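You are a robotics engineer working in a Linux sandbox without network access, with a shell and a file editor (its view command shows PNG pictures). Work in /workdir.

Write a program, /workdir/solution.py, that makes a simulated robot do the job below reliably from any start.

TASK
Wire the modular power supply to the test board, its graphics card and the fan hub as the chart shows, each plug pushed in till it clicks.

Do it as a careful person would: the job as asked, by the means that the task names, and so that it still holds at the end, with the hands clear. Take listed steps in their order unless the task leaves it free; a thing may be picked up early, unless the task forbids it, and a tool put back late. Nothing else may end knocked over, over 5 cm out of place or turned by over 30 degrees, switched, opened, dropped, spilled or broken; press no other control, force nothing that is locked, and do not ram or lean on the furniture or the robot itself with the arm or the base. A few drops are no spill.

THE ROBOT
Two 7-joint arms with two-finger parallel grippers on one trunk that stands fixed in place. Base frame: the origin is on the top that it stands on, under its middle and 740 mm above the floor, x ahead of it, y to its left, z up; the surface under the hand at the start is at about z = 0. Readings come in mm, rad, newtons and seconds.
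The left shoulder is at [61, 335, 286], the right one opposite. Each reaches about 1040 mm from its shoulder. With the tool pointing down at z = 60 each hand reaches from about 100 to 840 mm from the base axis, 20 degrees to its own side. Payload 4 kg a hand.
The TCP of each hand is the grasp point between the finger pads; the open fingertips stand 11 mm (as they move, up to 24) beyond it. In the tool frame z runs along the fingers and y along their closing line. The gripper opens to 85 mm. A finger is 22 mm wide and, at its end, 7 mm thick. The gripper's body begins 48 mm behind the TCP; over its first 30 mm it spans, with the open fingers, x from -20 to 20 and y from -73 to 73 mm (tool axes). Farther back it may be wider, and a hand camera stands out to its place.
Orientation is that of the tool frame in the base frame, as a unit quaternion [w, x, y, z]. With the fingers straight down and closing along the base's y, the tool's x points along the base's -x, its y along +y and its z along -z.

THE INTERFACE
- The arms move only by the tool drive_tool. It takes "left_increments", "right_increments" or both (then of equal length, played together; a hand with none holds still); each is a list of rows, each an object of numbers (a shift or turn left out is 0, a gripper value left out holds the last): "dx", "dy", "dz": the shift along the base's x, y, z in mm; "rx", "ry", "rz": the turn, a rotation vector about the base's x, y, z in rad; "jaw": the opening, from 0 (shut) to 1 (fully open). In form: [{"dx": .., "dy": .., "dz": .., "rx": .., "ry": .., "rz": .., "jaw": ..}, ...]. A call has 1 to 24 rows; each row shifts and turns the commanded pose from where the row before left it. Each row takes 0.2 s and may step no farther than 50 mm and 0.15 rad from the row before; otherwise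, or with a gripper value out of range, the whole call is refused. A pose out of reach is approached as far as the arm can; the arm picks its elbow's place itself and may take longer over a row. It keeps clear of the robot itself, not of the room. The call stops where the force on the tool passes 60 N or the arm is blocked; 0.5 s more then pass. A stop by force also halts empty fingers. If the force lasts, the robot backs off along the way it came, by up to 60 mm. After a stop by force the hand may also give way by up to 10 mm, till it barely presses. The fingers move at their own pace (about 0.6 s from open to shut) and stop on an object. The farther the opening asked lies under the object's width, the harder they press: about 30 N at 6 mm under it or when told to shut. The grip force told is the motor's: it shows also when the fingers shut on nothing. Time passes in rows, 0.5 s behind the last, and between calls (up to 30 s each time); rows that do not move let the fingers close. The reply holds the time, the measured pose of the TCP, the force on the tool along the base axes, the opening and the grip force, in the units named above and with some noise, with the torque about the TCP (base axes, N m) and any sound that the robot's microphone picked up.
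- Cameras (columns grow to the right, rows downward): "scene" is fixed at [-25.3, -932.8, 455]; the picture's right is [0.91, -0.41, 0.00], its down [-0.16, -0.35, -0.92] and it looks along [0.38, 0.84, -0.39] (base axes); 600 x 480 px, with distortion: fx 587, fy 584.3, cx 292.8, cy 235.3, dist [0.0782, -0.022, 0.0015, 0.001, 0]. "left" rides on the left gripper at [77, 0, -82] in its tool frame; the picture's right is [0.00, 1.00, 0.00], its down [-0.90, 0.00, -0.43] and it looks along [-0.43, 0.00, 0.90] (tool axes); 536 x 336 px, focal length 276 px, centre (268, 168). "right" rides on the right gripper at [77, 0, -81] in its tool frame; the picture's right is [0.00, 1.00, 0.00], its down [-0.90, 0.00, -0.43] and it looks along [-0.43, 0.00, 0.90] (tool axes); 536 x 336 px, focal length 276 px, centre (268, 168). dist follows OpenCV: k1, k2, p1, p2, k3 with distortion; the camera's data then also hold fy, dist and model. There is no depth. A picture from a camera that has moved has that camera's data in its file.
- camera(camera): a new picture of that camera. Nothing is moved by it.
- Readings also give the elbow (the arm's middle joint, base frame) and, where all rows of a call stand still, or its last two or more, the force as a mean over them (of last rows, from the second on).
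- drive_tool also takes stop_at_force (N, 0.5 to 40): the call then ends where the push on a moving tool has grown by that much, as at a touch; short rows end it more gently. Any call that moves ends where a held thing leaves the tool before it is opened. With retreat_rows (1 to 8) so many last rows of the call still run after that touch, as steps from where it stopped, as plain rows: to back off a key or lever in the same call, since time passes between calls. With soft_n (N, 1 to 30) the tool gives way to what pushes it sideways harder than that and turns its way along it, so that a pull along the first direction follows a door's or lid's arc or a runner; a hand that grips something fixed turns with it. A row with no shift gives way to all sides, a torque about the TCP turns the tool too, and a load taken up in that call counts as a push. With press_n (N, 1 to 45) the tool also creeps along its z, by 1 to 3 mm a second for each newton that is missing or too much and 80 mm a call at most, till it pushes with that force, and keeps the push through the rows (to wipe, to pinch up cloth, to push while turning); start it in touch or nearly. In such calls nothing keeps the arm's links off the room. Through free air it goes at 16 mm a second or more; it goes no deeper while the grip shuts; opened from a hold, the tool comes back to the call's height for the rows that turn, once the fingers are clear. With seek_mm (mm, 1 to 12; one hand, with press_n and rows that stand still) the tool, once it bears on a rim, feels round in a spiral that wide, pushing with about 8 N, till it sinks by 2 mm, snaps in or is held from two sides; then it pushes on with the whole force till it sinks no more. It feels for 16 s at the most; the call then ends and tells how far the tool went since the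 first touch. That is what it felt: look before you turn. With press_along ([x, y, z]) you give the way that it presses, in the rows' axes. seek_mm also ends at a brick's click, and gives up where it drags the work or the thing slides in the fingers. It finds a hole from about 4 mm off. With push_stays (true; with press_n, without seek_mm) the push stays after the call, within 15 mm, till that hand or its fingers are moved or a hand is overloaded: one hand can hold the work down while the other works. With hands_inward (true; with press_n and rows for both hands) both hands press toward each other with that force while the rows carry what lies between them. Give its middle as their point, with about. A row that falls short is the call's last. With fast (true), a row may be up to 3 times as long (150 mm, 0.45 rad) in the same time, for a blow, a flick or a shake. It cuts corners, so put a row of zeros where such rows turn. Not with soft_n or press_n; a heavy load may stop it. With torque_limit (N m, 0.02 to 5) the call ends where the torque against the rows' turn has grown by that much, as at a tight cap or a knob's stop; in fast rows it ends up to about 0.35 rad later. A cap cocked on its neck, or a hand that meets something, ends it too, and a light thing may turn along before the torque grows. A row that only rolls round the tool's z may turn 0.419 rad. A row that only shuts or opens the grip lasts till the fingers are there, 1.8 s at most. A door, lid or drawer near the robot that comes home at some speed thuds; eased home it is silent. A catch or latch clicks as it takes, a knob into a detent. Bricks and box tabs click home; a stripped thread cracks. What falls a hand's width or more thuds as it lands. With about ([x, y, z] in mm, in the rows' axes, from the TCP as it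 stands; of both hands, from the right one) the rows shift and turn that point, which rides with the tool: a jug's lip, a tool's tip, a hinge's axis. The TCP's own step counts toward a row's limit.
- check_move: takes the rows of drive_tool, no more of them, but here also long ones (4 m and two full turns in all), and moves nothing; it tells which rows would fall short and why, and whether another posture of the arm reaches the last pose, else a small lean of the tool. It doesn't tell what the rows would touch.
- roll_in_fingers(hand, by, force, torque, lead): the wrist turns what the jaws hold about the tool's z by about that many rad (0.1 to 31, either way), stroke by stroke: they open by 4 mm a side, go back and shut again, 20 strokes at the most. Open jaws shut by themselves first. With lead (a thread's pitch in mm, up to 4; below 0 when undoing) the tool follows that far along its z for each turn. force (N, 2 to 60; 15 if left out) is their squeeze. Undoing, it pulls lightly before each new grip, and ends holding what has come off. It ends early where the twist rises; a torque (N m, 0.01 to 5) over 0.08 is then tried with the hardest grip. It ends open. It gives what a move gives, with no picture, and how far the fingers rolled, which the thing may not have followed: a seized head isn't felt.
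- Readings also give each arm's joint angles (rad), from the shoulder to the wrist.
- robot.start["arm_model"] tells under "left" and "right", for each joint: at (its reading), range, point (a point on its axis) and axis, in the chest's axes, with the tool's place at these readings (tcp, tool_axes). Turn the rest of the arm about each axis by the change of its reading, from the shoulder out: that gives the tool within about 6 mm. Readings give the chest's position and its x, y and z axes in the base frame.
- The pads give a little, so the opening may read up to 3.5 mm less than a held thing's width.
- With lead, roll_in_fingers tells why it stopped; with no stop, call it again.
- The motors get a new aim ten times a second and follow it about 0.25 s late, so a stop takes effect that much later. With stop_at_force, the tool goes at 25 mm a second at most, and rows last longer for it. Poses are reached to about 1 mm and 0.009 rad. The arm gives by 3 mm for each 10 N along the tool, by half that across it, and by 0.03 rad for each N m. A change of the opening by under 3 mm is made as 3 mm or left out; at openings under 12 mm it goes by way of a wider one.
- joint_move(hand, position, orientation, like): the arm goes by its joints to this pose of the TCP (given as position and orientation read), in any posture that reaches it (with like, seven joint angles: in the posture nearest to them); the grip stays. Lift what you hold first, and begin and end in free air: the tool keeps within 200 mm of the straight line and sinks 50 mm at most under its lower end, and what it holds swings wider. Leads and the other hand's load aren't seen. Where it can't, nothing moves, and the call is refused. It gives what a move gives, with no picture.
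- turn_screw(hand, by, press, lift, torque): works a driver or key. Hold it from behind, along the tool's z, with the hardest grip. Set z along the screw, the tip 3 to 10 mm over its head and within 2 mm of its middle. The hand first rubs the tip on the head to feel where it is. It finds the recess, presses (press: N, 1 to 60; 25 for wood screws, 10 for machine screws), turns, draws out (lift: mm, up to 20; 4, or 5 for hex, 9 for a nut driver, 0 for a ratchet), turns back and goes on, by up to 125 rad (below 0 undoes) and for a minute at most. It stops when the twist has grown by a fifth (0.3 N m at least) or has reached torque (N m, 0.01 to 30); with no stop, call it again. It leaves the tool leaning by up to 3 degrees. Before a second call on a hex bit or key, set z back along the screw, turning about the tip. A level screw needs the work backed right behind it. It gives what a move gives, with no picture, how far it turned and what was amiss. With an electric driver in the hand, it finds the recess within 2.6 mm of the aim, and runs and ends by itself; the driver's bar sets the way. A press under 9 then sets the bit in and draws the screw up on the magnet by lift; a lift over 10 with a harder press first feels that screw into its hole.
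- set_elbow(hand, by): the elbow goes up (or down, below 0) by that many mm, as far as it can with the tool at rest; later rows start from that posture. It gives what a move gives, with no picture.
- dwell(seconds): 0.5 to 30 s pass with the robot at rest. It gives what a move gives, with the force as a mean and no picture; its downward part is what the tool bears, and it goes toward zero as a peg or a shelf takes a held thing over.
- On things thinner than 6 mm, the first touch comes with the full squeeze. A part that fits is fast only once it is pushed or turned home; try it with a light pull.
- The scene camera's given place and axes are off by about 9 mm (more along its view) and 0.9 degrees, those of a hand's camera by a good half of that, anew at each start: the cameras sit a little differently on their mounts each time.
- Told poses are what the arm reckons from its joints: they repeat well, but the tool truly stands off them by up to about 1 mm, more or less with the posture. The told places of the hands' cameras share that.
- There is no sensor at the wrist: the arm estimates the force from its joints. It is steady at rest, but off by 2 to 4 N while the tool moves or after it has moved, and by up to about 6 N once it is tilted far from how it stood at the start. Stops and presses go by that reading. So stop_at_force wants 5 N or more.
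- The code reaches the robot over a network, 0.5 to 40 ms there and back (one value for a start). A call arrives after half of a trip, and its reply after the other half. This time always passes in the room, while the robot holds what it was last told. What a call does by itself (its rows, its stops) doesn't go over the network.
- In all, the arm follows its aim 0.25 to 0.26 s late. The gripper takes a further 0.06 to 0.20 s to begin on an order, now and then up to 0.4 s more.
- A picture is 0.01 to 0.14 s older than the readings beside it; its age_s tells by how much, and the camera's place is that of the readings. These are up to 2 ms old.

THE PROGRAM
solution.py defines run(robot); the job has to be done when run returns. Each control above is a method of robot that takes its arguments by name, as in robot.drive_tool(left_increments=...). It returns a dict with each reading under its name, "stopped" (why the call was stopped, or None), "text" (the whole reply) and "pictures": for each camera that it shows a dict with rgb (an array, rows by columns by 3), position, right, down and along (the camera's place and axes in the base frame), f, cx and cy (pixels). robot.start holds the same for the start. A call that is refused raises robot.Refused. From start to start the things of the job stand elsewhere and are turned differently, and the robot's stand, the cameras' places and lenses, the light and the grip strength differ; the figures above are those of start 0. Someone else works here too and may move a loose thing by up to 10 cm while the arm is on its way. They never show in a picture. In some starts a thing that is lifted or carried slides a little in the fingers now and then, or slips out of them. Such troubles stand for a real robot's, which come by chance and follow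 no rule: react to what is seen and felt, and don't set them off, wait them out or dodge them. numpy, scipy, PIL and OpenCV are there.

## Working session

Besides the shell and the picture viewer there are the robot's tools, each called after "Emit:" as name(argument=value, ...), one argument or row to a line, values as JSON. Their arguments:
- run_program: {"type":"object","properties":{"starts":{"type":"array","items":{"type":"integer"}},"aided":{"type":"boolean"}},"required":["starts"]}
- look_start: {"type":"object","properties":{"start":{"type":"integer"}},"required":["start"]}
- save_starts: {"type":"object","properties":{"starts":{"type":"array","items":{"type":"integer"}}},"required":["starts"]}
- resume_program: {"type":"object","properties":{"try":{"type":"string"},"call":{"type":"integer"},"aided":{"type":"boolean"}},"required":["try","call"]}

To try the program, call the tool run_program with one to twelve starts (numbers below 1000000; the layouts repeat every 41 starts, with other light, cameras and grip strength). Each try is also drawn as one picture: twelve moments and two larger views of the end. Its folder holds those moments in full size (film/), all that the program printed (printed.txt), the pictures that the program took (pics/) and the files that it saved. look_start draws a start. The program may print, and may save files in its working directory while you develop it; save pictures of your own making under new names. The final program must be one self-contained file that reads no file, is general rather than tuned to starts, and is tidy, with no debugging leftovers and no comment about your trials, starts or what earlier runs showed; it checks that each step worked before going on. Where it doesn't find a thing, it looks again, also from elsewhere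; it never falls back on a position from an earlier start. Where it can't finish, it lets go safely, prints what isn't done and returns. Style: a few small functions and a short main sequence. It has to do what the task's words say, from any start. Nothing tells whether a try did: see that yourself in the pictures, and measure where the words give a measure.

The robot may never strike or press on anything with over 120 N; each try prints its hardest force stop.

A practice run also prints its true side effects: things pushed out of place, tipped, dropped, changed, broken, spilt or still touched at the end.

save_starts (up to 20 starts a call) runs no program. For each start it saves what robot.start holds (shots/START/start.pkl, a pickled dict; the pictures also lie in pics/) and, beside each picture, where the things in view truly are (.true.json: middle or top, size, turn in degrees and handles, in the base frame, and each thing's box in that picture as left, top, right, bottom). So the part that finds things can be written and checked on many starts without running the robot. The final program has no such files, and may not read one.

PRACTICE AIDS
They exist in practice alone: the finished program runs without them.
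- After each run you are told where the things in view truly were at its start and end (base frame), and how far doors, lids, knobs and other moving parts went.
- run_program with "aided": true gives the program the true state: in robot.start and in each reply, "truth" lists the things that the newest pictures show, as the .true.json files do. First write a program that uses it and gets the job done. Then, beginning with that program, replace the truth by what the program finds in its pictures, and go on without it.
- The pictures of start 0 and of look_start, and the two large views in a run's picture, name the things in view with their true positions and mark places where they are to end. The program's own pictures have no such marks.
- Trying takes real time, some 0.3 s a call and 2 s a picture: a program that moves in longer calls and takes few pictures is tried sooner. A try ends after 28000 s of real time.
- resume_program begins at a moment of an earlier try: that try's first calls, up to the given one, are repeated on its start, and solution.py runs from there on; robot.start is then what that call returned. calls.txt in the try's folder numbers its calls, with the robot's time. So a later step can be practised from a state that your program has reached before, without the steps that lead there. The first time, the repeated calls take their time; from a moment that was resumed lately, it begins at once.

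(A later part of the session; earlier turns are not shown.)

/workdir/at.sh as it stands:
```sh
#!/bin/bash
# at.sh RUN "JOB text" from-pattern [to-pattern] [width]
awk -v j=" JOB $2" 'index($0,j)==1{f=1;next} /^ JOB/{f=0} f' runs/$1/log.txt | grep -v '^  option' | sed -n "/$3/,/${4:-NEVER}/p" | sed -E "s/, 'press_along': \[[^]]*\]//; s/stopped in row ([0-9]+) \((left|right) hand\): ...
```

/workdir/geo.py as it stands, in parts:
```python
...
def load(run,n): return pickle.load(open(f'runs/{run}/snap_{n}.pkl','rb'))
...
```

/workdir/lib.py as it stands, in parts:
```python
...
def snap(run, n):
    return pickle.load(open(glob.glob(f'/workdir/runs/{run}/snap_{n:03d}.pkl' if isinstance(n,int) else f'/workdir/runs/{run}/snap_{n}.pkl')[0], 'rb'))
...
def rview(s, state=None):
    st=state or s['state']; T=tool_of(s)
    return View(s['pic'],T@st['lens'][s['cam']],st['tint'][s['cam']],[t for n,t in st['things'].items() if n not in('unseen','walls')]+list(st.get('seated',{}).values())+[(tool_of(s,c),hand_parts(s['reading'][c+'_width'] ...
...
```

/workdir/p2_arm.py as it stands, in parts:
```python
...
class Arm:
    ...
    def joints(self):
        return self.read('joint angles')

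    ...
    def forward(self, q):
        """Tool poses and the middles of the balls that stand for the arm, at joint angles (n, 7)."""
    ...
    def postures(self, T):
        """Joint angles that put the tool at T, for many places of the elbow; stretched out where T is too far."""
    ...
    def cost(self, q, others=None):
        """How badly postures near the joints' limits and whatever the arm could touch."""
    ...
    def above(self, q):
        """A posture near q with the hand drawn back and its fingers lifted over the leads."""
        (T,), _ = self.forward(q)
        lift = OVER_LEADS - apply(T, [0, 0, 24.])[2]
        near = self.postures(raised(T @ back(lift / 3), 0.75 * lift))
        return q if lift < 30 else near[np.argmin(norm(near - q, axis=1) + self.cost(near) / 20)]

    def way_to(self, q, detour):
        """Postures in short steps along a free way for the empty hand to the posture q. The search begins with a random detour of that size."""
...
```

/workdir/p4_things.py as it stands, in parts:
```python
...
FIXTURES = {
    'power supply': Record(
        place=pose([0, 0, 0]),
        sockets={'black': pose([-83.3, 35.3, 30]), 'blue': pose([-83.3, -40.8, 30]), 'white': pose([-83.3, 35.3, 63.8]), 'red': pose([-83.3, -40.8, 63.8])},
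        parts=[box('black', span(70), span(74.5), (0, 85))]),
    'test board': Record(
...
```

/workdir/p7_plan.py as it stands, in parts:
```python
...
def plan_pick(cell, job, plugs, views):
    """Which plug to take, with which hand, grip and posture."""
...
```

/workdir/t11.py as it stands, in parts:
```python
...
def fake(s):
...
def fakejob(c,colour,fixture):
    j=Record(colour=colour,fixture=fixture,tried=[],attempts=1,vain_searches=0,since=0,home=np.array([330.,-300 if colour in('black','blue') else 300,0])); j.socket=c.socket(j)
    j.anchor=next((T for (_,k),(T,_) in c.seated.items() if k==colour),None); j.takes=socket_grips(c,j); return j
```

```bash
cd /workdir; cat > t66.py <<'E'
from lib import *
import re
np.set_printoptions(suppress=True,precision=1,linewidth=200)
def calls(r):
    with open(r+'/calls.pkl','rb') as f:
        while True:
            try: yield pickle.load(f)
            except EOFError: return
FX={'p':'power supply','t':'test board','f':'fan hub'}
for r in sorted(glob.glob('runs/02[45]*')):
    cs={c[0]:c for c in calls(r)}
    s=None
    for l in open(r+'/log.txt'):
        if l.startswith(' JOB'): col,fx=l.split()[1],l.split()[2][0]
        m=re.match(r'\s+#(\d+) snap (\d+)',l)
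        if m: sn=int(m[2])
        m=re.match(r'\s+#(\d+) dr (.)',l)
        if l.startswith('  take'): lean=l.split()[1]
        if l.startswith(' pick'): lean=l.split()[4]
        if l.startswith('  ready'):
            S=snap(r[5:],sn)['state']['things'][FX[fx]][0]@FIXTURES[FX[fx]].sockets[col]; s=''
        if m and 'press_n' in l and s is not None:
            c=cs[int(m[1])]; h='left' if m[2]=='l' else 'right'
            if c[2]['press_n']==12: p0=np.array(c[3][h+'_position']); s=''; F0=np.array(c[3][h+'_contact_force'])
            d=(np.array(c[4][h+'_position'])-p0)@S[:3,:3]; F=(np.array(c[4][h+'_contact_force'])-F0)@S[:3,:3]
            s+=f" |{c[2]['press_n']}:{d[0]:.1f} {d[1]:.1f} {d[2]:.1f} f{F[1]:.0f} {F[2]:.0f}"+('*' if 'snap' in l else '')
        if l.startswith(' depth'):
            if '|31' in s and (r[7]=='5' or '*' in s): print(r[7]+r[14:],col[:3]+fx,lean,s)
            s=None
E
python3 t66.py | sort -k2,2
```

```text
410 blap 10  |12:7.1 -1.3 -0.2 f-2 2 |20:8.1 -1.2 -0.2 f-0 2 |26:13.3 -1.0 0.8 f0 1 |31:19.7 -0.7 1.4 f-1 4*
417 blap 0  |12:4.7 0.6 0.1 f1 3 |20:7.2 0.5 0.1 f0 4 |26:8.6 0.6 -0.1 f0 2 |31:12.3 0.3 -0.4 f-1 3*
417 blap 10  |12:6.2 -0.4 0.5 f3 3 |20:8.4 -0.4 0.1 f2 1 |26:12.9 -0.4 0.5 f1 1 |31:16.7 -0.7 0.4 f2 2*
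438 blap 0  |12:6.9 -0.8 -1.2 f4 1 |20:8.4 -0.8 -1.2 f3 3 |26:9.7 -0.5 -1.2 f4 4 |31:15.7 -0.6 -1.7 f2 3*
541 blap 0  |12:5.6 0.5 0.4 f1 1 |20:7.7 0.3 0.4 f2 -1 |26:8.5 0.7 0.7 f1 1 |31:13.9 0.5 -0.1 f2 2*
550 blap -10  |12:6.0 1.1 0.9 f1 4 |20:6.8 1.0 1.0 f-0 3 |26:8.1 1.2 1.1 f-0 6 |31:10.9 1.5 1.4 f-1 5
553 blap 0  |12:3.9 0.6 -0.3 f2 0 |20:6.8 0.7 0.0 f2 -0 |26:8.4 1.0 0.2 f3 2 |31:13.6 0.6 -0.7 f4 1*
558 blap 0  |12:5.1 0.3 0.0 f0 4 |20:7.4 0.4 0.1 f0 4 |26:9.3 0.5 -0.3 f1 2 |31:15.8 0.3 -0.6 f0 3*
561 blap 0  |12:3.9 -0.1 0.3 f-0 2 |20:7.8 -0.0 0.8 f1 3 |26:9.1 0.2 0.4 f1 3 |31:13.3 -0.0 0.8 f2 2*
578 blat 50  |12:5.2 0.3 0.8 f-0 2 |20:7.8 0.6 2.5 f-1 1 |26:8.3 0.7 3.0 f-0 1 |31:11.3 0.3 2.6 f-3 -0
578 blat 60  |12:8.7 0.9 0.9 f-1 -1 |20:13.2 1.4 0.4 f-2 -2 |26:14.4 1.4 0.6 f-2 -3 |31:15.6 0.6 -1.0 f-2 -5
412 bluf 70  |12:5.5 -0.3 0.4 f3 1 |20:7.1 -0.2 0.5 f3 1 |26:8.1 0.2 0.8 f4 3 |31:12.6 -0.6 1.4 f3 1*
541 bluf 80  |12:6.6 0.3 0.1 f2 0 |20:6.8 -0.2 0.2 f1 -0 |26:6.8 -0.2 0.2 f2 -0 |31:7.0 -0.2 0.9 f1 1
555 bluf 80  |12:3.4 -0.9 0.6 f4 0 |20:6.4 -1.1 0.7 f1 -0 |26:7.8 -0.9 1.1 f1 -2 |31:13.9 -0.7 1.4 f2 -2*
558 bluf 90  |12:6.8 -0.7 -0.1 f2 0 |20:7.2 -1.0 -0.2 f3 -2 |26:7.4 -1.0 0.0 f1 -1 |31:9.1 -0.9 -0.1 f2 -1
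561 bluf 80  |12:5.6 -0.5 -0.6 f3 -1 |20:7.4 -0.1 -0.6 f2 -1 |26:8.1 -0.1 -0.5 f2 -1 |31:12.9 0.5 -0.8 f2 -2*
579 bluf 70  |12:5.5 0.1 0.6 f3 -2 |20:6.8 -0.1 0.5 f1 -2 |26:7.9 -0.0 0.8 f3 -2 |31:12.0 -0.0 0.4 f2 -2*
544 blup -10  |12:5.6 -1.0 -0.2 f3 4 |20:8.0 -1.0 0.5 f5 4 |26:9.0 -0.7 0.6 f3 3 |31:13.1 -0.6 0.2 f3 3
562 blup 0  |12:6.1 -0.3 -0.2 f4 2 |20:8.8 -0.3 0.3 f4 3 |26:9.3 -0.2 0.4 f3 2 |31:14.9 -0.6 0.0 f3 3*
417 redp 20  |12:6.4 0.8 -0.7 f-0 2 |20:7.9 0.9 -0.7 f-1 3 |26:11.1 1.0 -0.1 f-3 1 |31:13.6 1.3 0.6 f-3 3*
544 redp 0  |12:5.3 0.3 -0.3 f4 2 |20:7.0 0.3 0.1 f3 3 |26:9.2 0.3 0.3 f1 2 |31:10.0 0.7 1.3 f3 4
550 redp -10  |12:7.3 0.5 -0.7 f-1 5 |20:8.4 0.6 -0.5 f-0 4 |26:12.5 0.4 -0.2 f-2 4 |31:15.1 0.3 0.5 f-3 6*
553 redp -10  |12:8.1 0.2 1.9 f1 7 |20:10.6 0.6 2.8 f-1 3 |26:11.9 0.4 2.9 f-2 2 |31:13.6 0.5 3.0 f-2 0
561 redt 90  |12:7.4 0.2 -0.2 f4 4 |20:8.7 0.2 -2.1 f5 2 |26:9.4 0.3 -3.2 f3 0 |31:10.8 0.9 -4.5 f4 1
544 whip 0  |12:5.5 -0.6 0.8 f2 2 |20:7.5 -0.3 1.0 f2 3 |26:8.7 -0.1 1.5 f2 3 |31:11.7 -0.3 1.4 f2 2
550 whip 0  |12:5.3 -0.3 0.4 f-1 8 |20:7.3 -0.5 0.9 f-1 4 |26:10.5 -0.1 0.1 f1 2 |31:15.4 -0.4 0.2 f-1 3*
553 whip 0  |12:5.0 -0.3 0.3 f4 4 |20:6.9 -0.1 0.8 f2 2 |26:8.0 0.2 1.2 f2 1 |31:11.7 0.1 1.3 f2 0*
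558 whip 30  |12:6.2 0.6 -0.2 f1 4 |20:9.5 1.0 0.4 f-1 2 |26:10.0 1.1 0.6 f-1 2 |31:10.4 0.9 0.4 f1 3
412 whit 90  |12:5.6 -0.4 0.1 f-3 -1 |20:8.0 1.0 0.3 f-2 -1 |26:9.3 1.6 0.3 f-3 -2 |31:12.6 1.0 0.8 f-2 -3*
49 whit 90  |12:5.8 -0.2 0.1 f2 -2 |20:7.5 -0.1 0.2 f2 -3 |26:8.5 -0.1 0.4 f3 -3 |31:14.6 -0.6 0.7 f1 -4*
578 whit 80  |12:4.7 0.2 -0.1 f2 -2 |20:6.7 0.5 -0.0 f2 -3 |26:7.9 0.6 -0.2 f2 -3 |31:12.7 0.5 -0.4 f0 -2*
```

```bash
cd /workdir; ./at.sh 025_start50 "black power supply 0" "pick" "NEVER" 190 | sed 's/{head pan[^}]*}//' | head -30; ./at.sh 025_start79 "black power supply 0" "pick" "NEVER" 190 | sed 's/{head pan[^}]*}//' | head -24; grep -A14 "JOB black power supply 0" runs/025_start50/log.txt | head -3; grep "option" runs/025_start50/log.txt | head -12
```

```text
pick socket left body 0 -14 [ 266.4 -327.6 5.1 -0.8 2.2 26.8] 42
#67 jm r 135.1 [350.9,-462.6,216.9] e 0.4 dq 0.08 F [1.4,0.3,-1.1] w 85.3 
#68 jm r 137.4 [455.3,-683.0,275.5] e 0.7 dq 0.1 F [-1.0,0.3,-0.7] w 85.3 
#69 jm r 139.7 [487.7,-823.1,483.2] e 0.6 dq 0.13 F [-1.2,-0.1,-2.4] w 85.3 
#70 jm r 142.2 [498.1,-795.8,647.4] e 0.3 dq 0.09 F [0.8,-3.5,-2.6] w 85.3 
#71 jm r 144.5 [503.3,-703.2,628.6] e 0.9 dq 0.15 F [0.5,-1.9,-1.2] w 85.3 
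#72 jm r 146.7 [421.1,-639.1,487.5] e 0.3 dq 0.13 F [1.1,0.5,1.7] w 85.3 
#73 jm r 148.9 [249.7,-549.7,400.6] e 0.7 dq 0.11 F [0.2,-0.5,-2.1] w 85.3 
#74 dr l 149.8 [249.5,430.0,399.7] F [0.2,-0.6,0.8] w 66.4 0.3 
black plug,power supply: no free way for the left arm
pick socket left body 0 -14 [ 336.8 -324.4 5.4 -0.4 -1.5 -24.9] 41
#67 jm r 137.2 [352.2,-440.3,218.4] e 0.3 dq 0.08 F [1.8,-0.2,-0.8] w 85.2 
#68 jm r 139.6 [480.4,-642.5,283.0] e 0.2 dq 0.1 F [0.8,0.8,0.1] w 85.2 
#69 jm r 141.9 [523.5,-774.4,484.1] e 0.7 dq 0.15 F [1.6,0.4,-1.8] w 85.2 
#70 jm r 144.5 [529.4,-754.0,635.9] e 1.0 dq 0.14 F [0.0,-2.7,-2.2] w 85.2 
#71 jm r 146.9 [519.9,-678.8,612.9] e 0.7 dq 0.13 F [1.4,-1.0,-0.9] w 85.2 
#72 jm r 149.0 [424.5,-629.7,478.9] e 0.7 dq 0.12 F [1.7,0.5,1.0] w 85.2 
#73 jm r 151.2 [250.6,-549.6,399.7] e 0.8 dq 0.1 F [3.9,-0.8,1.1] w 85.2 
#74 dr l 152.1 [250.0,400.6,400.0] F [1.4,-0.5,0.4] w 66.4 0.1 
#75 jm l 154.7 [151.7,383.8,397.7] e 0.3 dq 0.02 F [1.9,0.7,0.2] w 66.4 
#76 jm l 166.4 [169.5,399.6,733.1] e 0.3 dq 3.31 F [2.1,0.2,2.4] w 66.4 
black plug,power supply: no free way for the left arm
#77 jm l 169.3 [280.6,434.3,713.0] e 0.5 dq 0.03 F [1.4,0.0,2.8] w 66.4 
#78 REFUSED joint_move it found no way there; nothing moved
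#79 dr l 172.9 [336.2,409.3,757.5] F [2.4,1.2,2.9] w 66.4 0.1 {saf: 18} 
#80 jm l 175.4 [458.9,374.4,837.6] e 0.6 dq 0.04 F [1.9,0.4,3.2] w 66.4 
#81 jm l 177.8 [546.7,352.3,825.9] e 0.7 dq 0.04 F [2.0,1.2,3.0] w 66.4 
#82 jm l 180.2 [595.7,352.1,704.4] e 0.6 dq 0.03 F [3.1,1.7,2.4] w 66.4 
#83 jm l 182.4 [565.2,365.8,561.0] e 0.5 dq 0.03 F [-0.2,1.7,2.4] w 66.4 
#84 jm l 184.7 [440.0,391.7,430.0] e 0.4 dq 0.03 F [1.7,1.1,1.2] w 66.4 
#85 jm l 187.0 [259.0,374.0,380.2] e 0.1 dq 0.04 F [0.3,0.8,0.3] w 66.4 
#86 jm l 188.1 [250.5,399.6,400.4] e 0.8 dq 0.03 F [0.9,0.2,0.6] w 66.4 
 JOB black power supply 0
    #30 jm r 58.6 [362.4, -369.9, 312.2] e 0.5 q [1.1, 0.6, 2.1, 1.9, -0.6, 1.6, -2.1] dq 0.09 F [-1.0, -2.4, -0.7] w 85.3  
    #31 jm r 61.0 [329.9, -170.5, 219.5] e 0.3 q [1.7, 0.7, 1.9, 2.2, -0.8, 1.3, -2.7] dq 0.08 F [1.9, -0.6, 0.5] w 85.3  
  option socket left body 0 [-1. -0.  0.] -14 34.4 9.4 42.1
  option socket left body -10 [-1.  -0.   0.2] -11 35.3 12.8 49.4
  option socket left body 0 [1. 0. 0.] -14 41.4 6.7 47.7
  option socket left body 10 [-1.  -0.  -0.2] -17 36.2 16.9 51.7
  option socket left body -10 [-1.  -0.   0.2] -11 43.5 12.8 57.8
  option socket left body 0 [1. 0. 0.] -14 49.7 6.9 56.3
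  option socket left body -10 [ 1.   0.  -0.2] -11 50.5 10.1 63.4
  option socket left body 0 [-1. -0.  0.] -14 52.7 9.6 60.6
  option socket left body 10 [-1.  -0.  -0.2] -16 44.7 18.0 61.4
  option socket right body -10 [-1.  -0.   0.2] -11 45.7 10.1 60.5
  option socket right body -10 [ 1.   0.  -0.2] -11 52.7 14.2 69.8
  option socket left body 0 [-1. -0.  0.] -14 61.3 10.4 70.1
```

```bash
cd /workdir; cat t38.py; cat > t67.py <<'E'
from t11 import *
def calls(r):
    with open('runs/'+r+'/calls.pkl','rb') as f:
        while True:
            try: yield pickle.load(f)
            except EOFError: return
for run,call in (('025_start50',74),('025_start79',74)):
    s=snap(run,15); c=fake(s); cs={k[0]:k for k in calls(run)}; c.last.update(cs[call][4])
    j=fakejob(c,'black','power supply'); notes=pickle.load(open(f'runs/{run}/notes.pkl','rb'))
    Ps=[n[3] for n in notes if n[1]=='plug' and n[0]<=15][:2]
    views=[rview(snap(run,k)) for k in (14,15)]
    ch=plan_pick(c,j,Ps,views); a=ch.arm; q=ch.postures[0]
    print(run,a.name,a.joints.round(1),q.round(1),a.above(q).round(1))
    way=np.linspace(a.above(a.joints),a.above(q),10)
    print(a.cost(way).round(), a.forward(way)[0][:,:3,3].round())
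    ok=0
    for k in range(6):
        try: w=a.way_to(q,0); ok+=1
        except Trouble: pass
    print('ok',ok)
E
python3 t67.py | grep -v option
```

```text
from t11 import *
import io,contextlib
def cases(run):
    L=open(f'runs/{run}/log.txt').read().split('\n'); N=[k for k in pickle.load(open(f'runs/{run}/notes.pkl','rb')) if k[1]=='plug']; job=None
    for l in L:
        if l.startswith('    #') and ' snap ' in l: last=int(l.split()[2])
        if l.startswith(' JOB'): job=l.split()
        if l.startswith(' pick') or 'no hand can' in l:
            Ps=[k[3] for k in N if k[0]==last]
            if Ps: yield job,last,Ps
def setup(run,job,last):
    c=fake(snap(run,last)); j=fakejob(c,job[1],' '.join(job[2:4])); return c,j,[rview(snap(run,n)) for n in (last-1,last)]
if __name__=='__main__':
  for run in sys.argv[2:]:
    for job,last,Ps in cases(run):
        if not ' '.join(job[1:]).startswith(sys.argv[1]): continue
        c,j,vs=setup(run,job,last); t=time.time(); buf=io.StringIO()
        try:
            with contextlib.redirect_stdout(buf): o=plan_pick(c,j,Ps,vs)
            print(run,job[1:],last,'->',o.use,o.arm.name,o.grip.kind,o.grip.lean,'cost',round(o.cost),round(o.effort),round(o.total),six(o.plug).round(),f'{time.time()-t:.0f}s',flush=True)
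            if o.use=='table': print(buf.getvalue())
        except Trouble as e: print(run,job,e)
025_start50 left [-1.9 -0.5 -0.8  1.7 -0.3  1.7 -2. ] [-1.7 -1.2 -2.5  0.7 -0.6  1.4  1.6] [-1.8 -1.2 -1.9  0.2 -1.3  1.9  1.5]
[  1.   0.   0.   1.   1.   1.   1.   9. 158. 295.] [[ 249.  439.  404.]
 [ 330.  408.  442.]
 [ 406.  345.  468.]
 [ 469.  254.  476.]
 [ 507.  143.  464.]
 [ 517.   23.  432.]
 [ 493.  -93.  385.]
 [ 439. -196.  329.]
 [ 357. -278.  273.]
 [ 257. -332.  225.]]
ok 6
025_start79 left [-1.8 -0.5 -0.7  1.8 -0.3  1.8 -2.1] [-1.7 -1.3 -2.   0.6  2.1 -1.5 -0.4] [-1.9 -1.2 -2.   0.   2.  -1.9 -0.7]
[  0. 327.   0.   0.   0.   0.   1.   3. 106. 215.] [[ 250.  408.  404.]
 [ 320.  532.  515.]
 [ 445.  528.  706.]
 [ 582.  358.  869.]
 [ 669.   73.  915.]
 [ 665. -215.  821.]
 [ 583. -407.  637.]
 [ 470. -465.  440.]
 [ 376. -417.  295.]
 [ 322. -317.  225.]]
ok 6
```

```bash
cd /workdir; for j in "white test board 0" "white test board 1" "white test board 2" "white test board 3" "black test board 0" "black test board 2"; do ./at.sh 025_start50 "$j" "pick" "in the way" 190 | sed 's/{head pan[^}]*}//' | grep -v " jm " ; done
```

```text
pick handover right nose 0 13 [247.7 172.1 5.1 -0.9 0.7 10.9] 64
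#771 dr r 1515.2 [250.1,-549.6,399.4] F [0.8,0.2,-0.8] w 30.0 0.0 
#777 dr r 1526.8 [261.4,174.5,51.7] F [-0.1,-0.3,-0.5] w 30.0 0.0 {saf: 20} 
#778 snap 115 right
refit white [245. 174.3 6.8] [12 0 -1] [-2.3 2.7 1.6 -0.6 -0.7 1.3] 97 114 [0.37 0.68] | truth-est [ 0.3 -1.5 -1.6] yaw 12.0 tilt 90 z [0.0,14.0]
#779 dr r 1528.3 [258.3,177.0,42.4] F [1.1,-1.5,-0.4] w 30.0 0.0 {saf: 20} 
#780 dr r 1529.8 [257.9,177.8,31.2] F [-0.5,-3.0,5.0] w 30.0 0.1 {saf: 8} 
white plug,test board: something is in the way of the right hand
pick handover right nose 10 11 [237.8 219.6 5. -0.3 5.5 10.9] 71
#828 dr r 1638.8 [250.3,-550.0,399.8] F [0.3,-0.8,-2.7] w 30.0 0.1 
#837 dr r 1658.0 [249.8,221.6,52.6] F [0.3,-1.2,0.6] w 30.0 0.1 {saf: 20} 
#838 snap 124 right
refit white [236.2 222.4 4.4] [11 3 -1] [-1. 3.1 -0.7 -0.9 -2.2 -0.2] 119 133 [0.32 0.77] | truth-est [-1.1 -1.7 1.2] yaw 11.0 tilt 83 z [-1.0,17.0]
#839 dr r 1659.8 [248.8,224.7,41.4] F [1.2,-1.4,0.6] w 30.0 0.0 {saf: 20} 
#840 dr r 1661.3 [248.7,226.6,31.8] F [0.6,-1.8,7.4] w 30.0 0.3 {saf: 8} 
white plug,test board: something is in the way of the right hand
pick handover right nose 10 11 [248.2 171.8 5.3 -0.8 -0.9 11.4] 77
#890 dr r 1777.1 [249.7,-550.3,399.6] F [1.6,-0.4,-2.8] w 30.0 0.0 
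#897 dr r 1790.9 [256.3,173.6,52.8] F [0.2,0.5,-0.4] w 30.0 0.0 {saf: 20} 
#898 snap 133 right
refit white [245. 174.4 6.5] [12 -3 -1] [-2.6 3.2 1.3 -0.6 -2.5 0.2] 82 104 [0.33 0.67] | truth-est [ 0.3 -1.8 -0.9] yaw 12.0 tilt 90 z [0.0,14.0]
#899 dr r 1792.4 [255.2,176.4,44.0] F [0.0,-1.3,-0.7] w 30.0 0.0 {saf: 20} 
#900 dr r 1794.2 [255.0,176.6,33.3] F [-0.6,-0.7,2.3] w 29.6 0.2 {saf: 8} STOP5 touch
#901 dr r 1795.1 [255.1,178.1,32.5] F [-1.9,-1.8,6.4] w 30.4 0.3 {saf: 14} 
white plug,test board: something is in the way of the right hand
pick handover left nose -10 17 [247.3 172.2 5.5 2.8 0.7 10.5] 89
#946 dr l 1898.2 [290.3,95.5,108.9] F [2.0,1.4,1.5] w 29.6 0.0 
#951 dr l 1907.4 [265.5,175.6,51.8] F [0.8,0.1,0.0] w 29.6 0.2 {saf: 20} 
#952 snap 142 left
refit white [247.9 172.1 5.6] [12 -2 3] [ 0.6 -0.3 0.2 -0.1 -1.9 1.3] 176 180 [0.37 0.85] | truth-est [-2.1 1.3 -0.2] yaw 12.0 tilt 90 z [0.0,14.0]
#953 dr l 1909.0 [265.6,175.9,42.4] F [-0.1,0.8,0.2] w 29.6 0.1 {saf: 20} 
#954 dr l 1910.7 [266.0,174.9,31.2] F [0.1,1.2,2.9] w 29.6 0.1 {saf: 8} STOP6 touch
#955 dr l 1911.6 [266.2,174.7,30.5] F [2.0,0.7,11.3] w 30.0 1.1 {saf: 14} 
white plug,test board: something is in the way of the left hand
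pick table right body 10 -7 [ 316.4 -124.5 5.7 -1.4 -0. -20.2] 116
#337 dr r 681.2 [339.6,-40.6,101.0] F [1.0,-1.0,2.3] w 66.4 0.1 
#344 dr r 697.6 [308.2,-121.4,50.6] F [2.8,-0.9,6.3] w 66.8 1.6 {saf: 20} 
#345 snap 55 right
refit black [ 317. -124.5 6.1] [-21 2 -1] [ 0.5 0.3 0.4 0.2 2.1 -1.2] -18 -17 [ 0.23 -0.09] | truth-est [ 0.4 -0.6 -1.2] yaw -21.0 tilt 90 z [0.0,14.0]
#346 dr r 699.5 [308.4,-121.6,48.8] F [-1.4,-0.9,8.3] w 67.6 3.1 {saf: 20} STOP1 touch
#347 dr r 700.6 [308.7,-120.9,49.3] F [-0.5,0.0,7.3] w 67.6 1.8 {saf: 8} STOP3 touch
#348 dr r 701.9 [308.2,-122.1,48.8] F [-0.4,-0.1,8.7] w 68.0 3.2 {saf: 14} STOP4 touch
black plug,test board: something is in the way of the right hand
pick table right lead 30 -50 [ 280.4 -212.4 17.3 33.9 -3.2 -66.2] 124
#435 dr r 866.1 [253.5,-177.7,94.3] F [0.6,-1.0,-0.7] w 24.8 0.1 
#440 dr r 877.2 [258.6,-170.6,65.8] F [-0.4,-0.6,0.2] w 24.8 0.1 {saf: 20} 
#441 snap 69 right
refit black [ 279.9 -212.6 17.2] [-65 14 30] [-0. -0.5 0.1 0.8 -0.9 0. ] 391 392 [0.37 0.82] | truth-est [1.4 0. 0.6] yaw -72.0 tilt 76 z [-2.0,43.0]
#442 dr r 878.9 [258.9,-170.9,55.9] F [-1.0,-0.6,2.1] w 24.8 0.6 {saf: 20} 
#443 dr r 880.3 [258.8,-170.8,54.0] F [1.4,-1.5,6.9] w 24.8 0.0 {saf: 8} STOP5 touch
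#444 dr r 882.0 [259.4,-170.8,52.2] F [-1.7,-1.4,11.1] w 24.8 0.1 {saf: 14} STOP5 touch
black plug,test board: something is in the way of the right hand
```

```bash
cd /workdir; for j in "red test board 1" "red power supply 1" "red power supply 2" ; do ./at.sh 025_start44 "$j" "pick" "in the way" 190 | sed 's/{head pan[^}]*}//' | grep -v " jm " ; done; cat ov.py | head -40
```

```text
pick handover right nose 0 13 [ 331.3 -205.1 5.2 1.4 0.2 -31.2] 75
#778 dr r 1555.1 [302.5,-151.2,91.1] F [-0.2,-0.6,0.3] w 25.6 0.0 
#783 dr r 1563.7 [342.8,-212.8,51.2] F [-2.1,-2.0,-0.3] w 25.6 0.1 {saf: 20} 
#784 snap 105 right
refit red [ 331.2 -205.3 5.1] [-33 1 2] [ 0. -0.2 -0. 0.2 0.2 -1.4] 33 33 [0.17 0.31] | truth-est [ 0.4 -0.2 -0. ] yaw -31.0 tilt 90 z [0.0,14.0]
#785 dr r 1565.2 [343.2,-213.1,41.9] F [-0.3,-1.6,0.1] w 25.6 0.3 {saf: 20} 
#786 dr r 1567.1 [344.1,-212.9,30.9] F [-0.8,-1.3,2.8] w 25.6 0.2 {saf: 8} STOP6 touch
#787 dr r 1568.0 [343.7,-212.3,29.7] F [1.6,-2.9,11.2] w 25.6 1.1 {saf: 14} 
red plug,test board: something is in the way of the right hand
pick socket left body 0 -14 [ 265.5 -142.7 5.2 -0.8 0. -145.9] 29
#885 dr l 1764.3 [249.9,400.0,400.1] F [-1.0,0.1,2.1] w 28.4 0.0 
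#892 dr l 1780.2 [277.0,-134.3,52.7] F [-0.6,-1.2,2.9] w 28.4 1.2 {saf: 20} 
#893 snap 120 left
refit red [ 265.5 -142.6 5.2] [-142 0 0] [ 0. -0.1 0. -0.1 0.2 3.5] 28 31 [0.15 0.36] | truth-est [-0.6 0.1 0.1] yaw 219.0 tilt 93 z [-1.0,15.0]
#894 dr l 1781.7 [277.3,-133.8,43.3] F [-1.6,2.1,5.5] w 28.8 1.0 {saf: 20} 
#895 dr l 1783.2 [277.9,-133.9,39.6] F [-1.7,3.6,7.6] w 28.8 1.3 {saf: 8} STOP5 touch
#896 dr l 1785.0 [277.8,-133.7,38.9] F [-1.5,4.9,7.6] w 28.8 1.2 {saf: 14} STOP5 touch
red plug,power supply: something is in the way of the left hand
pick socket left body 10 -19 [ 267.2 -142.9 5.9 13.7 7.5 -131.3] 44
#984 dr l 1968.6 [250.3,399.9,399.7] F [-2.0,-1.4,1.0] w 28.4 0.1 
#991 dr l 1983.8 [277.0,-132.6,53.7] F [-1.4,0.2,1.6] w 28.4 0.1 {saf: 20} 
#992 snap 135 left
refit red [ 267.7 -142.4 5.4] [-133 10 -1] [-0.6 0.1 -0.6 0.2 -2.3 -0.7] 3 5 [0.06 0.31] | truth-est [ 1. 0.2 -1.6] yaw 225.0 tilt 94 z [-1.0,16.0]
#993 dr l 1985.5 [277.6,-131.7,43.0] F [-1.8,0.8,2.6] w 28.4 0.5 {saf: 20} 
#994 dr l 1986.9 [277.1,-130.9,40.7] F [-2.4,1.6,5.7] w 28.4 0.9 {saf: 8} STOP4 touch
#995 dr l 1988.6 [277.2,-130.0,35.5] F [-1.9,2.8,5.7] w 28.8 1.5 {saf: 14} STOP5 touch
red plug,power supply: something is in the way of the left hand
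# ov.py RUN "[snaps]" cols [half] [scale]: crops round the latest refit/plug estimate with overlay
import sys
exec(open('/workdir/lib.py').read())
run=sys.argv[1]; ns=eval(sys.argv[2]); cols=int(sys.argv[3]); half=int(sys.argv[4]) if len(sys.argv)>4 else 60; s=float(sys.argv[5]) if len(sys.argv)>5 else 3
N=pickle.load(open(f'runs/{run}/notes.pkl','rb')); ims=[]
for n in ns:
    k=next(k for k in N if k[0]>=n and k[1] in('refit','plug')); sn=snap(run,n); v=rview(sn)
    im=draw(v,[(PLUGS[k[2]],k[3])] if len(sys.argv)<=6 else [],apply(k[3],[-3.,0,0]),half,s); cv2.putText(im,str(n),(3,14),0,.5,(255,255,0),1); ims.append(im)
mont(ims,cols,'/workdir/v/a.png')
```

```bash
cd /workdir; python3 ov.py 025_start50 "[115,124,142,55]" 4 70 2.4; cp v/a.png v/b.png; python3 ov.py 025_start44 "[105,120,135]" 4 70 2.4; python3 -c "
from PIL import Image
a=Image.open('v/b.png');b=Image.open('v/a.png');c=Image.new('RGB',(a.width,a.height+b.height));c.paste(a,(0,0));c.paste(b,(0,a.height));c.save('v/a.png')"
```

```text
(no output)
```

View /workdir/v/a.png

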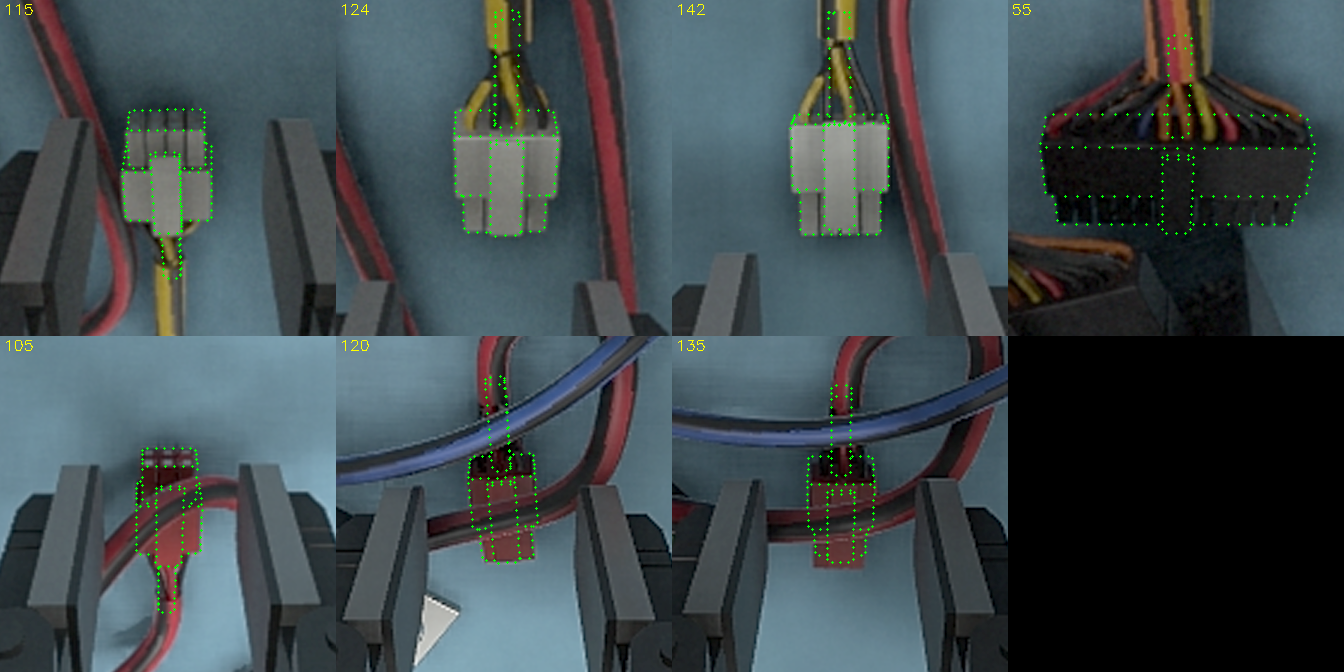

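```bash
cd /workdir; ./at.sh 025_start44 "red power supply 0" "handover 35" "laid" 170 | sed 's/{head pan[^}]*}//; s/,head pan[^}]*//' | grep -v "snap\|refit" | tail -32
```

```text
#704 dr r 1382.9 [249.7,-549.7,400.1] F [-1.6,0.5,0.5] w 35.6 0.0 
#705 jm r 1384.6 [301.5,-481.8,352.1] e 0.7 dq 0.06 F [-0.2,-0.3,2.7] w 35.6 
#706 jm r 1387.1 [366.7,-543.7,297.3] e 0.2 dq 0.11 F [0.3,-1.7,1.1] w 35.6 
#707 jm r 1389.5 [509.6,-488.6,296.6] e 1.0 dq 0.18 F [-2.2,-1.4,0.1] w 35.6 
#708 jm r 1392.4 [592.4,-258.7,353.3] e 0.7 dq 0.35 F [-4.0,-0.7,0.9] w 35.6 
#709 jm r 1395.3 [523.8,37.6,324.3] e 1.1 dq 0.09 F [-4.6,-2.3,-0.7] w 35.6 
#710 jm r 1398.2 [256.1,182.7,303.4] e 1.2 dq 0.12 F [-3.6,-2.3,0.3] w 35.6 
#711 jm r 1399.6 [375.2,161.4,272.9] e 0.6 dq 0.1 F [-3.0,-1.0,-0.8] w 35.2 
#714 dr r 1402.9 [378.4,188.3,242.9] F [-6.2,-3.6,-1.3] w 35.2 0.0 {saf: 20} 
#717 dr r 1405.3 [380.1,202.1,240.2] F [-6.1,-3.5,-2.2] w 35.2 0.1 {saf: 20} 
take 10 [-1. -0. -0.2] -5 [6.]
#718 dr r 1406.7 [382.3,213.0,237.0] F [-6.5,-3.6,-1.5] w 35.2 0.1 {saf: 8} 
#719 dr r 1407.6 [382.0,212.8,237.0] F [-7.0,-3.6,-1.2] w 14.8 36.6 
#720 dr l 1408.5 [385.8,253.8,211.4] F [-0.6,-0.5,2.7] w 25.6 0.1 
#721 dr l 1409.7 [388.7,270.4,207.6] F [-0.5,-0.9,1.3] w 25.6 0.0 {saf: 20} 
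#722 dr l 1412.6 [404.5,322.7,233.6] F [-0.5,-2.2,1.7] w 25.6 0.0 {saf: 12} 
#723 jm l 1414.3 [282.3,279.4,310.9] e 0.8 dq 0.11 F [0.7,-1.2,1.9] w 25.6 
#724 jm l 1416.8 [499.4,398.1,416.8] e 0.5 dq 0.08 F [-1.0,-1.3,1.0] w 25.6 
#725 jm l 1418.5 [385.6,405.4,404.5] e 0.9 dq 0.05 F [-0.8,-1.3,1.7] w 25.6 
#726 jm l 1420.5 [249.7,400.2,400.0] e 0.4 dq 0.03 F [-1.4,-0.1,1.1] w 25.6 
#727 jm r 1422.9 [368.6,126.7,216.1] e 0.8 dq 0.08 F [-1.0,-1.6,-1.0] w 14.8 
#728 jm r 1425.0 [353.8,40.1,194.5] e 0.9 dq 0.1 F [-1.9,-0.8,-1.7] w 14.4 
#729 jm r 1426.6 [339.7,-46.8,173.7] e 0.8 dq 0.07 F [-2.6,-1.1,-0.6] w 14.4 
#730 jm r 1428.3 [320.5,-115.7,153.5] e 19.2 dq 0.06 F [-13.8,40.4,1.8] w 14.4 
#731 jm r 1430.4 [321.7,-110.4,90.3] e 25.7 dq 0.13 F [-16.0,49.4,19.1] w 14.4 
red plug,power supply: no free way for the right arm
#732 jm r 1442.7 [321.1,-109.9,152.4] e 0.8 dq 0.06 F [-3.3,3.8,-0.4] w 14.4 
#733 jm r 1445.0 [318.5,-127.8,153.2] e 8.6 dq 0.1 F [-5.4,21.2,1.6] w 14.4 
#734 jm r 1447.0 [316.9,-151.4,153.1] e 10.8 dq 0.07 F [-5.5,25.6,0.6] w 14.4 
#735 jm r 1449.1 [317.4,-188.0,152.5] e 0.2 dq 0.1 F [-1.8,1.3,0.9] w 14.4 {heard: pop,thud}
#736 jm r 1451.3 [317.0,-188.1,42.5] e 0.6 dq 0.15 F [-1.6,-0.5,0.3] w 14.4 
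laid [ 315.5 -207.8 10.3 -0. -0. -95.2]
```

```bash
cd /workdir; ./at.sh 025_start66 "white test board 1" "take" "laid" 170 | sed 's/{head pan[^}]*}//; s/,head pan[^}]*//' | grep -v "snap\|refit" | tail -22; echo;  grep -n "JOB red power" runs/025_start66/log.txt;  ./at.sh 025_start66 "red power supply 3" "pick" "laid" 170 | sed 's/{head pan[^}]*}//; s/,head pan[^}]*//' | grep -v "snap\|refit" | tail -24
```

```text
1649: JOB red power supply 0
1719: JOB red power supply 1
1789: JOB red power supply 2
2121: JOB red power supply 3
2346: JOB red power supply 4
#1753 jm r 3365.5 [489.4,-165.8,345.0] e 0.5 dq 0.05 F [-0.3,0.0,-0.4] w 30.4 
#1754 jm r 3368.1 [487.5,-110.1,539.5] e 0.3 dq 0.04 F [-0.4,0.1,0.1] w 30.4 
#1755 jm r 3370.8 [275.5,-60.0,657.8] e 0.7 dq 0.05 F [0.9,1.1,-0.5] w 30.4 
#1756 jm r 3373.7 [384.1,-141.3,556.1] e 0.7 dq 0.06 F [-0.2,0.5,1.4] w 30.4 
#1757 jm r 3376.8 [345.1,-468.6,421.6] e 0.6 dq 0.05 F [0.0,-0.6,1.2] w 30.4 
#1758 jm r 3378.2 [249.8,-550.5,400.6] e 0.8 dq 0.11 F [0.0,-0.9,1.5] w 30.4 
#1759 dr l 3379.4 [249.7,400.1,400.2] F [1.5,0.6,-0.5] w 28.4 0.0 
#1760 jm l 3381.3 [387.5,276.8,424.8] e 0.2 dq 0.03 F [0.0,1.2,1.8] w 28.4 
#1761 jm l 3382.9 [444.2,70.7,368.7] e 0.8 dq 0.04 F [0.8,2.9,0.4] w 28.4 
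#1762 jm l 3384.7 [382.3,-132.2,271.9] e 0.7 dq 0.07 F [1.8,1.1,1.5] w 28.4 
#1763 jm l 3386.5 [230.3,-277.6,215.0] e 0.5 dq 0.11 F [3.3,0.7,0.4] w 28.4 
#1764 jm l 3387.9 [211.0,-280.6,92.9] e 0.6 dq 0.04 F [1.3,0.8,3.4] w 28.4 
#1765 dr l 3389.9 [205.5,-281.6,59.3] F [-0.1,1.6,1.9] w 28.4 0.1 {saf: 20} 
#1767 dr l 3391.4 [203.1,-280.6,48.6] F [1.5,0.9,2.3] w 28.4 0.0 {saf: 20} 
#1768 dr l 3392.9 [200.8,-282.5,35.5] F [0.1,0.7,3.9] w 28.4 0.0 {saf: 8} 
#1769 dr l 3394.1 [200.9,-281.8,35.2] F [0.5,0.0,3.8] w 14.8 35.9 
#1770 dr l 3395.6 [201.8,-281.9,59.8] F [1.0,0.9,-1.7] w 14.8 35.3 {saf: 20} 
#1771 jm l 3396.8 [205.8,-268.4,97.3] e 65.4 dq 0.12 F [11.7,-5.2,-17.0] w 14.8 
red plug,power supply: no free way for the left arm
#1772 jm l 3408.1 [205.3,-268.2,161.8] e 0.5 dq 0.12 F [1.2,1.0,0.4] w 14.8 {heard: pop}
#1773 jm l 3409.6 [210.2,-302.5,159.1] e 0.9 dq 0.17 F [0.8,2.2,-0.3] w 14.8 
#1774 jm l 3411.5 [215.0,-336.7,157.4] e 0.9 dq 0.16 F [-0.1,1.8,0.5] w 14.4 
#1775 jm l 3413.0 [215.4,-336.8,44.8] e 0.3 dq 0.14 F [0.8,1.0,1.8] w 14.4 
laid [ 219.5 -350.8 7. 0. -0. -77.5]
```

```bash
cd /workdir; awk '/^ JOB red power/{f=1} f' runs/025_start61/log.txt | grep -E "^ JOB|^  plug|^ pick|^[a-z]|snap.*" | grep -B1 -E "^ JOB|^  plug|^ pick|^[a-z]" | grep -v "^--" | cut -c1-170 | head -70
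```

```text
 JOB red power supply 0
    #923 snap 123 right
  plug red [325.6 -21.7  43.4] [114   4 104] 0.0 0.23 0.17 | truth-est [ 8.3 20.9 -7.4] yaw 105.0 tilt 140 z [46.0, 85.0]
  plug red [259.1  -8.9  18. ] [ 135  -15 -123] 0.0 0.2 0.15 | truth-est [-32.7 -29.2 -66.1] yaw 105.0 tilt 140 z [46.0, 85.0]
    #949 snap 127 right
  plug red [326.  -31.9  48. ] [117  -7  78] 0.0 0.19 0.19 | truth-est [20.9 14.4  5.4] yaw 105.0 tilt 140 z [46.0, 85.0]
  plug red [258.2 -16.   25.5] [139 -15 -71] 0.0 0.2 -0.08 | truth-est [-32.8 -62.3 -22.6] yaw 105.0 tilt 140 z [46.0, 85.0]
    #1009 snap 137 right
  plug red [313.1 -53.1   7.9] [-25  -1  25] 1.0 0.19 -0.08 | truth-est [ 7.2 55.  35.8] yaw 105.0 tilt 140 z [46.0, 85.0]
  plug red [318.7 -50.6  27.5] [-102   28  -84] 0.0 0.17 -0.26 | truth-est [-35.7 -18.4   0.3] yaw 105.0 tilt 140 z [46.0, 85.0]
    #1033 snap 143 right
  plug red [324.6 -22.6  64.5] [117 -23  13] 0.0 0.17 0.42 | truth-est [10.2 -1.  -1.6] yaw 105.0 tilt 140 z [46.0, 85.0]
  plug red [286.3  -4.6  86.2] [-16 -15 -27] 0.0 0.17 -0.17 | truth-est [27.6  1.1 39.4] yaw 180.0 tilt 2 z [107.0, 145.0]
    #1067 snap 149 right
  plug red [325.2 -26.5  56. ] [114 -12  55] 0.0 0.2 0.43 | truth-est [15.6  5.2  4.3] yaw 105.0 tilt 140 z [46.0, 85.0]
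  plug red [287.9   8.4  60.7] [155  28 -27] 0.0 0.13 0.08 | truth-est [-33.8  18.2 -12.4] yaw 105.0 tilt 140 z [46.0, 85.0]
    #1075 snap 151 right
  plug red [305.6 -19.7 108.6] [-22 -32 146] 0.0 0.22 0.35 | truth-est [  3.3  -9.5 -36.7] yaw 180.0 tilt 2 z [107.0, 145.0]
  plug red [315.1 -19.5  88.8] [ 99 -32  52] 0.0 0.16 0.36 | truth-est [ -6.4 -20.6  -5.6] yaw 105.0 tilt 140 z [46.0, 85.0]
    #1090 snap 155 right
  plug red [326.8 -26.   53.3] [111   2 -12] 0.0 0.26 0.37 | truth-est [13.7 -2.7  9.8] yaw 105.0 tilt 140 z [46.0, 85.0]
  plug red [327.9 -26.9  42.8] [113   0  42] 0.0 0.29 0.31 | truth-est [15.3 15.1 14.6] yaw 105.0 tilt 140 z [46.0, 85.0]
    #1100 snap 157 right
  plug red [324.3 -19.2  57.3] [108  -3  -2] 0.0 0.24 0.51 | truth-est [ 7.3 -0.3  6. ] yaw 105.0 tilt 140 z [46.0, 85.0]
red plug, power supply: no hand can get at the red plug
 JOB red power supply 1
    #1164 snap 167 right
  plug red [324.  -36.4  58.8] [114  -3  33] 0.0 0.25 0.24 | truth-est [22.8 -3.1  6.7] yaw 105.0 tilt 140 z [46.0, 85.0]
  plug red [342.4   2.   28.8] [ 84 -29  16] 0.0 0.25 0.36 | truth-est [ 4.6 26.8 35.7] yaw 105.0 tilt 140 z [46.0, 85.0]
    #1185 snap 171 right
  plug red [323.7 -23.5  58.9] [120 -23  45] 0.0 0.2 0.46 | truth-est [12.6  1.8  3.5] yaw 105.0 tilt 140 z [46.0, 85.0]
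  plug red [283.9  15.2  46.9] [-3  2 18] 0.0 0.18 0.2 | truth-est [ 51.2 -26.   27.4] yaw 105.0 tilt 140 z [46.0, 85.0]
    #1213 snap 177 right
  plug red [326.4 -22.7  58.5] [ 111  -17 -100] 0.0 0.18 0.4 | truth-est [12.6 -5.7 -2.1] yaw 105.0 tilt 140 z [46.0, 85.0]
  plug red [263.2 -18.3  10. ] [138  -5 -58] 1.1 0.28 0.12 | truth-est [-33.4 -71.2  -4.5] yaw 105.0 tilt 140 z [46.0, 85.0]
    #1237 snap 181 right
  plug red [279.3 -35.8   9.1] [146  -7 -89] -1.4 0.29 0.1 | truth-est [-13.1 -60.1 -38.4] yaw 105.0 tilt 140 z [46.0, 85.0]
  plug red [306.3 -54.5   9.5] [-35  -4 112] -0.7 0.24 -0.03 | truth-est [  8.2  37.7 -57.8] yaw 105.0 tilt 140 z [46.0, 85.0]
    #1260 snap 185 right
red plug, power supply: no loose red plug was found
 JOB red power supply 2
    #1337 snap 199 right
  plug red [310.5 -22.3 105.3] [-24 -24  59] 0.0 0.2 0.32 | truth-est [ -4.2  38.4 -10.1] yaw 180.0 tilt 2 z [107.0, 145.0]
  plug red [309.6 -18.9 110.8] [-20 -27  55] 0.0 0.21 0.29 | truth-est [-2.  33.1 -9.8] yaw 180.0 tilt 2 z [107.0, 145.0]
    #1383 snap 209 right
  plug red [325.1 -19.8  59.3] [ 113  -22 -121] 0.0 0.14 0.38 | truth-est [10.  -5.1 -4.3] yaw 105.0 tilt 140 z [46.0, 85.0]
  plug red [322.2 -16.7  71. ] [120 -31 122] 0.0 0.12 0.52 | truth-est [ 1.4 -1.9 -0.2] yaw 105.0 tilt 140 z [46.0, 85.0]
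    #1397 snap 213 right
  plug red [321.8 -18.1  62. ] [114 -15   6] 0.0 0.22 0.44 | truth-est [ 5.7 -1.3  2.2] yaw 105.0 tilt 140 z [46.0, 85.0]
red plug, power supply: no hand can get at the red plug
 JOB red power supply 3
    #1436 snap 219 right
  plug red [248.1 -15.5  26.1] [140 -19  12] 0.0 0.26 0.2 | truth-est [-37.7 -32.5  63.4] yaw 105.0 tilt 140 z [46.0, 85.0]
  plug red [274.5 -34.3  12.9] [141   1 -91] 0.0 0.31 0.24 | truth-est [-22.7 -50.9 -45. ] yaw 105.0 tilt 140 z [46.0, 85.0]
 pick table left lead 15 -37 [ 274.5  -34.3   12.9  -38.  -106.2  104.2] 131
    #1445 snap 220 left
red plug, power supply: the jaws missed the plug
 JOB red power supply 4
    #1482 snap 226 right
  plug red [323.7 -14.2  70.4] [ 97 -48  13] 0.0 0.24 0.48 | truth-est [0.9 0.  0.4] yaw 106.0 tilt 141 z [46.0, 86.0]
 pick table left lead 0 -56 [323.7 -14.2  70.4  49.7 -25.5  95.3] 155
    #1499 snap 227 left
red plug, power supply: the plug must be taken anew
    #1525 snap 229 left
the red plug came out of the test board
 JOB red test board 2
    #1572 snap 239 left
  plug red [241.5 191.8   7.4] [-9  2 91] -0.7 0.37 0.72 | truth-est [ 1.3  0.4 -0.9] yaw -48.0 tilt 89 z [0.0, 16.0]
  plug red [172.  186.2   8.9] [106  13 111] -0.8 0.17 -0.01 | truth-est [-2.  18.9 56.6] yaw -48.0 tilt 89 z [0.0, 16.0]
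  plug red [200.8 119.3   8.7] [ -56    5 -114] 1.1 0.25 -0.02 | truth-est [-33.  -23.6  62.2] yaw -48.0 tilt 89 z [0.0, 16.0]
```

```bash
cd /workdir; ./at.sh 025_start66 "red power supply 2" "pick" "NEVER" 170 | sed 's/{head pan[^}]*}//; s/,head pan[^}]*//' | grep -E "snap|refit|pick|rim|press_n: 20|sockets" | head -40
```

```text
pick socket right body -20 -8 [258. 138.8 7.6 -26.7 -12.4 104.6] 94
#1497 snap 205 right
refit red [258.7 139. 7.7] [104 11 -22] [ 0. -0.7 -0.2 0.4 -0.7 -0.7] 193 194 [0.39 0.87] | truth-est [ 0.2 -0.1 0. ] yaw 109.0 tilt 78 z [-2.0,24.0]
#1508 snap 206 right
sockets [-0.6 0.4 -0.3]
refit red [ 245.5 -285. 63.1] [ 0 -3 12] [-0.4 -1.4 -1.1 11.9 -2.7 0.8] 0 42 [0.3 0.11] | truth-est [ 0.3 1.1 -1.7] yaw 0.0 tilt 90 z [54.0,72.0]
rim -0.2
#1520 dr r 3046.0 [263.0,-285.2,87.2] F [-19.3,-2.2,1.0] w 14.4 35.4 {press_n: 20,soft_n: 3} 
#1569 snap 207 right
#1572 snap 208 left
sockets [-2.4 0.8 -1.3] [-0.2 0.1 -0.5]
refit red [ 248.3 -282.9 62.3] [-1 -1 1] [ 0.2 0.4 -1.7 1. -1. -0.9] 55 59 [0.23 0.21] | truth-est [-0.5 0.7 0. ] yaw -2.0 tilt 90 z [57.0,72.0]
rim 2.4
#1585 dr r 3123.2 [264.1,-285.4,87.7] F [-20.5,-1.7,0.8] w 14.4 35.9 {press_n: 20,soft_n: 3} 
#1639 snap 209 right
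#1641 snap 210 left
sockets [-0.9 0.6 -0.6] [ 0.2 0. -0.2]
refit red [ 246. -283.4 62.2] [0 2 1] [-0.8 0.1 0.2 1.2 1.9 0.4] 48 50 [0.24 0.15] | truth-est [-0.3 0.5 -0.3] yaw -1.0 tilt 87 z [56.0,73.0]
rim 0.7
#1650 dr r 3196.1 [264.1,-284.8,87.6] F [-19.1,-3.0,2.1] w 14.8 36.1 {press_n: 20,soft_n: 3} 
#1656 dr r 3203.3 [264.7,-284.6,87.7] F [-19.2,-0.8,3.4] w 14.8 35.7 {press_n: 20,soft_n: 3} 
#1680 dr r 3229.7 [264.4,-284.9,86.9] F [-20.1,-0.8,4.2] w 14.4 36.1 {press_n: 20,soft_n: 3} 
#1690 dr r 3241.2 [264.8,-285.0,87.7] F [-20.3,0.9,1.4] w 14.4 36.1 {press_n: 20,soft_n: 3} 
```

```bash
cd /workdir; python3 ov.py 025_start66 "[206,207,208,209,210,205]" 3 50 4
```

```text
(no output)
```

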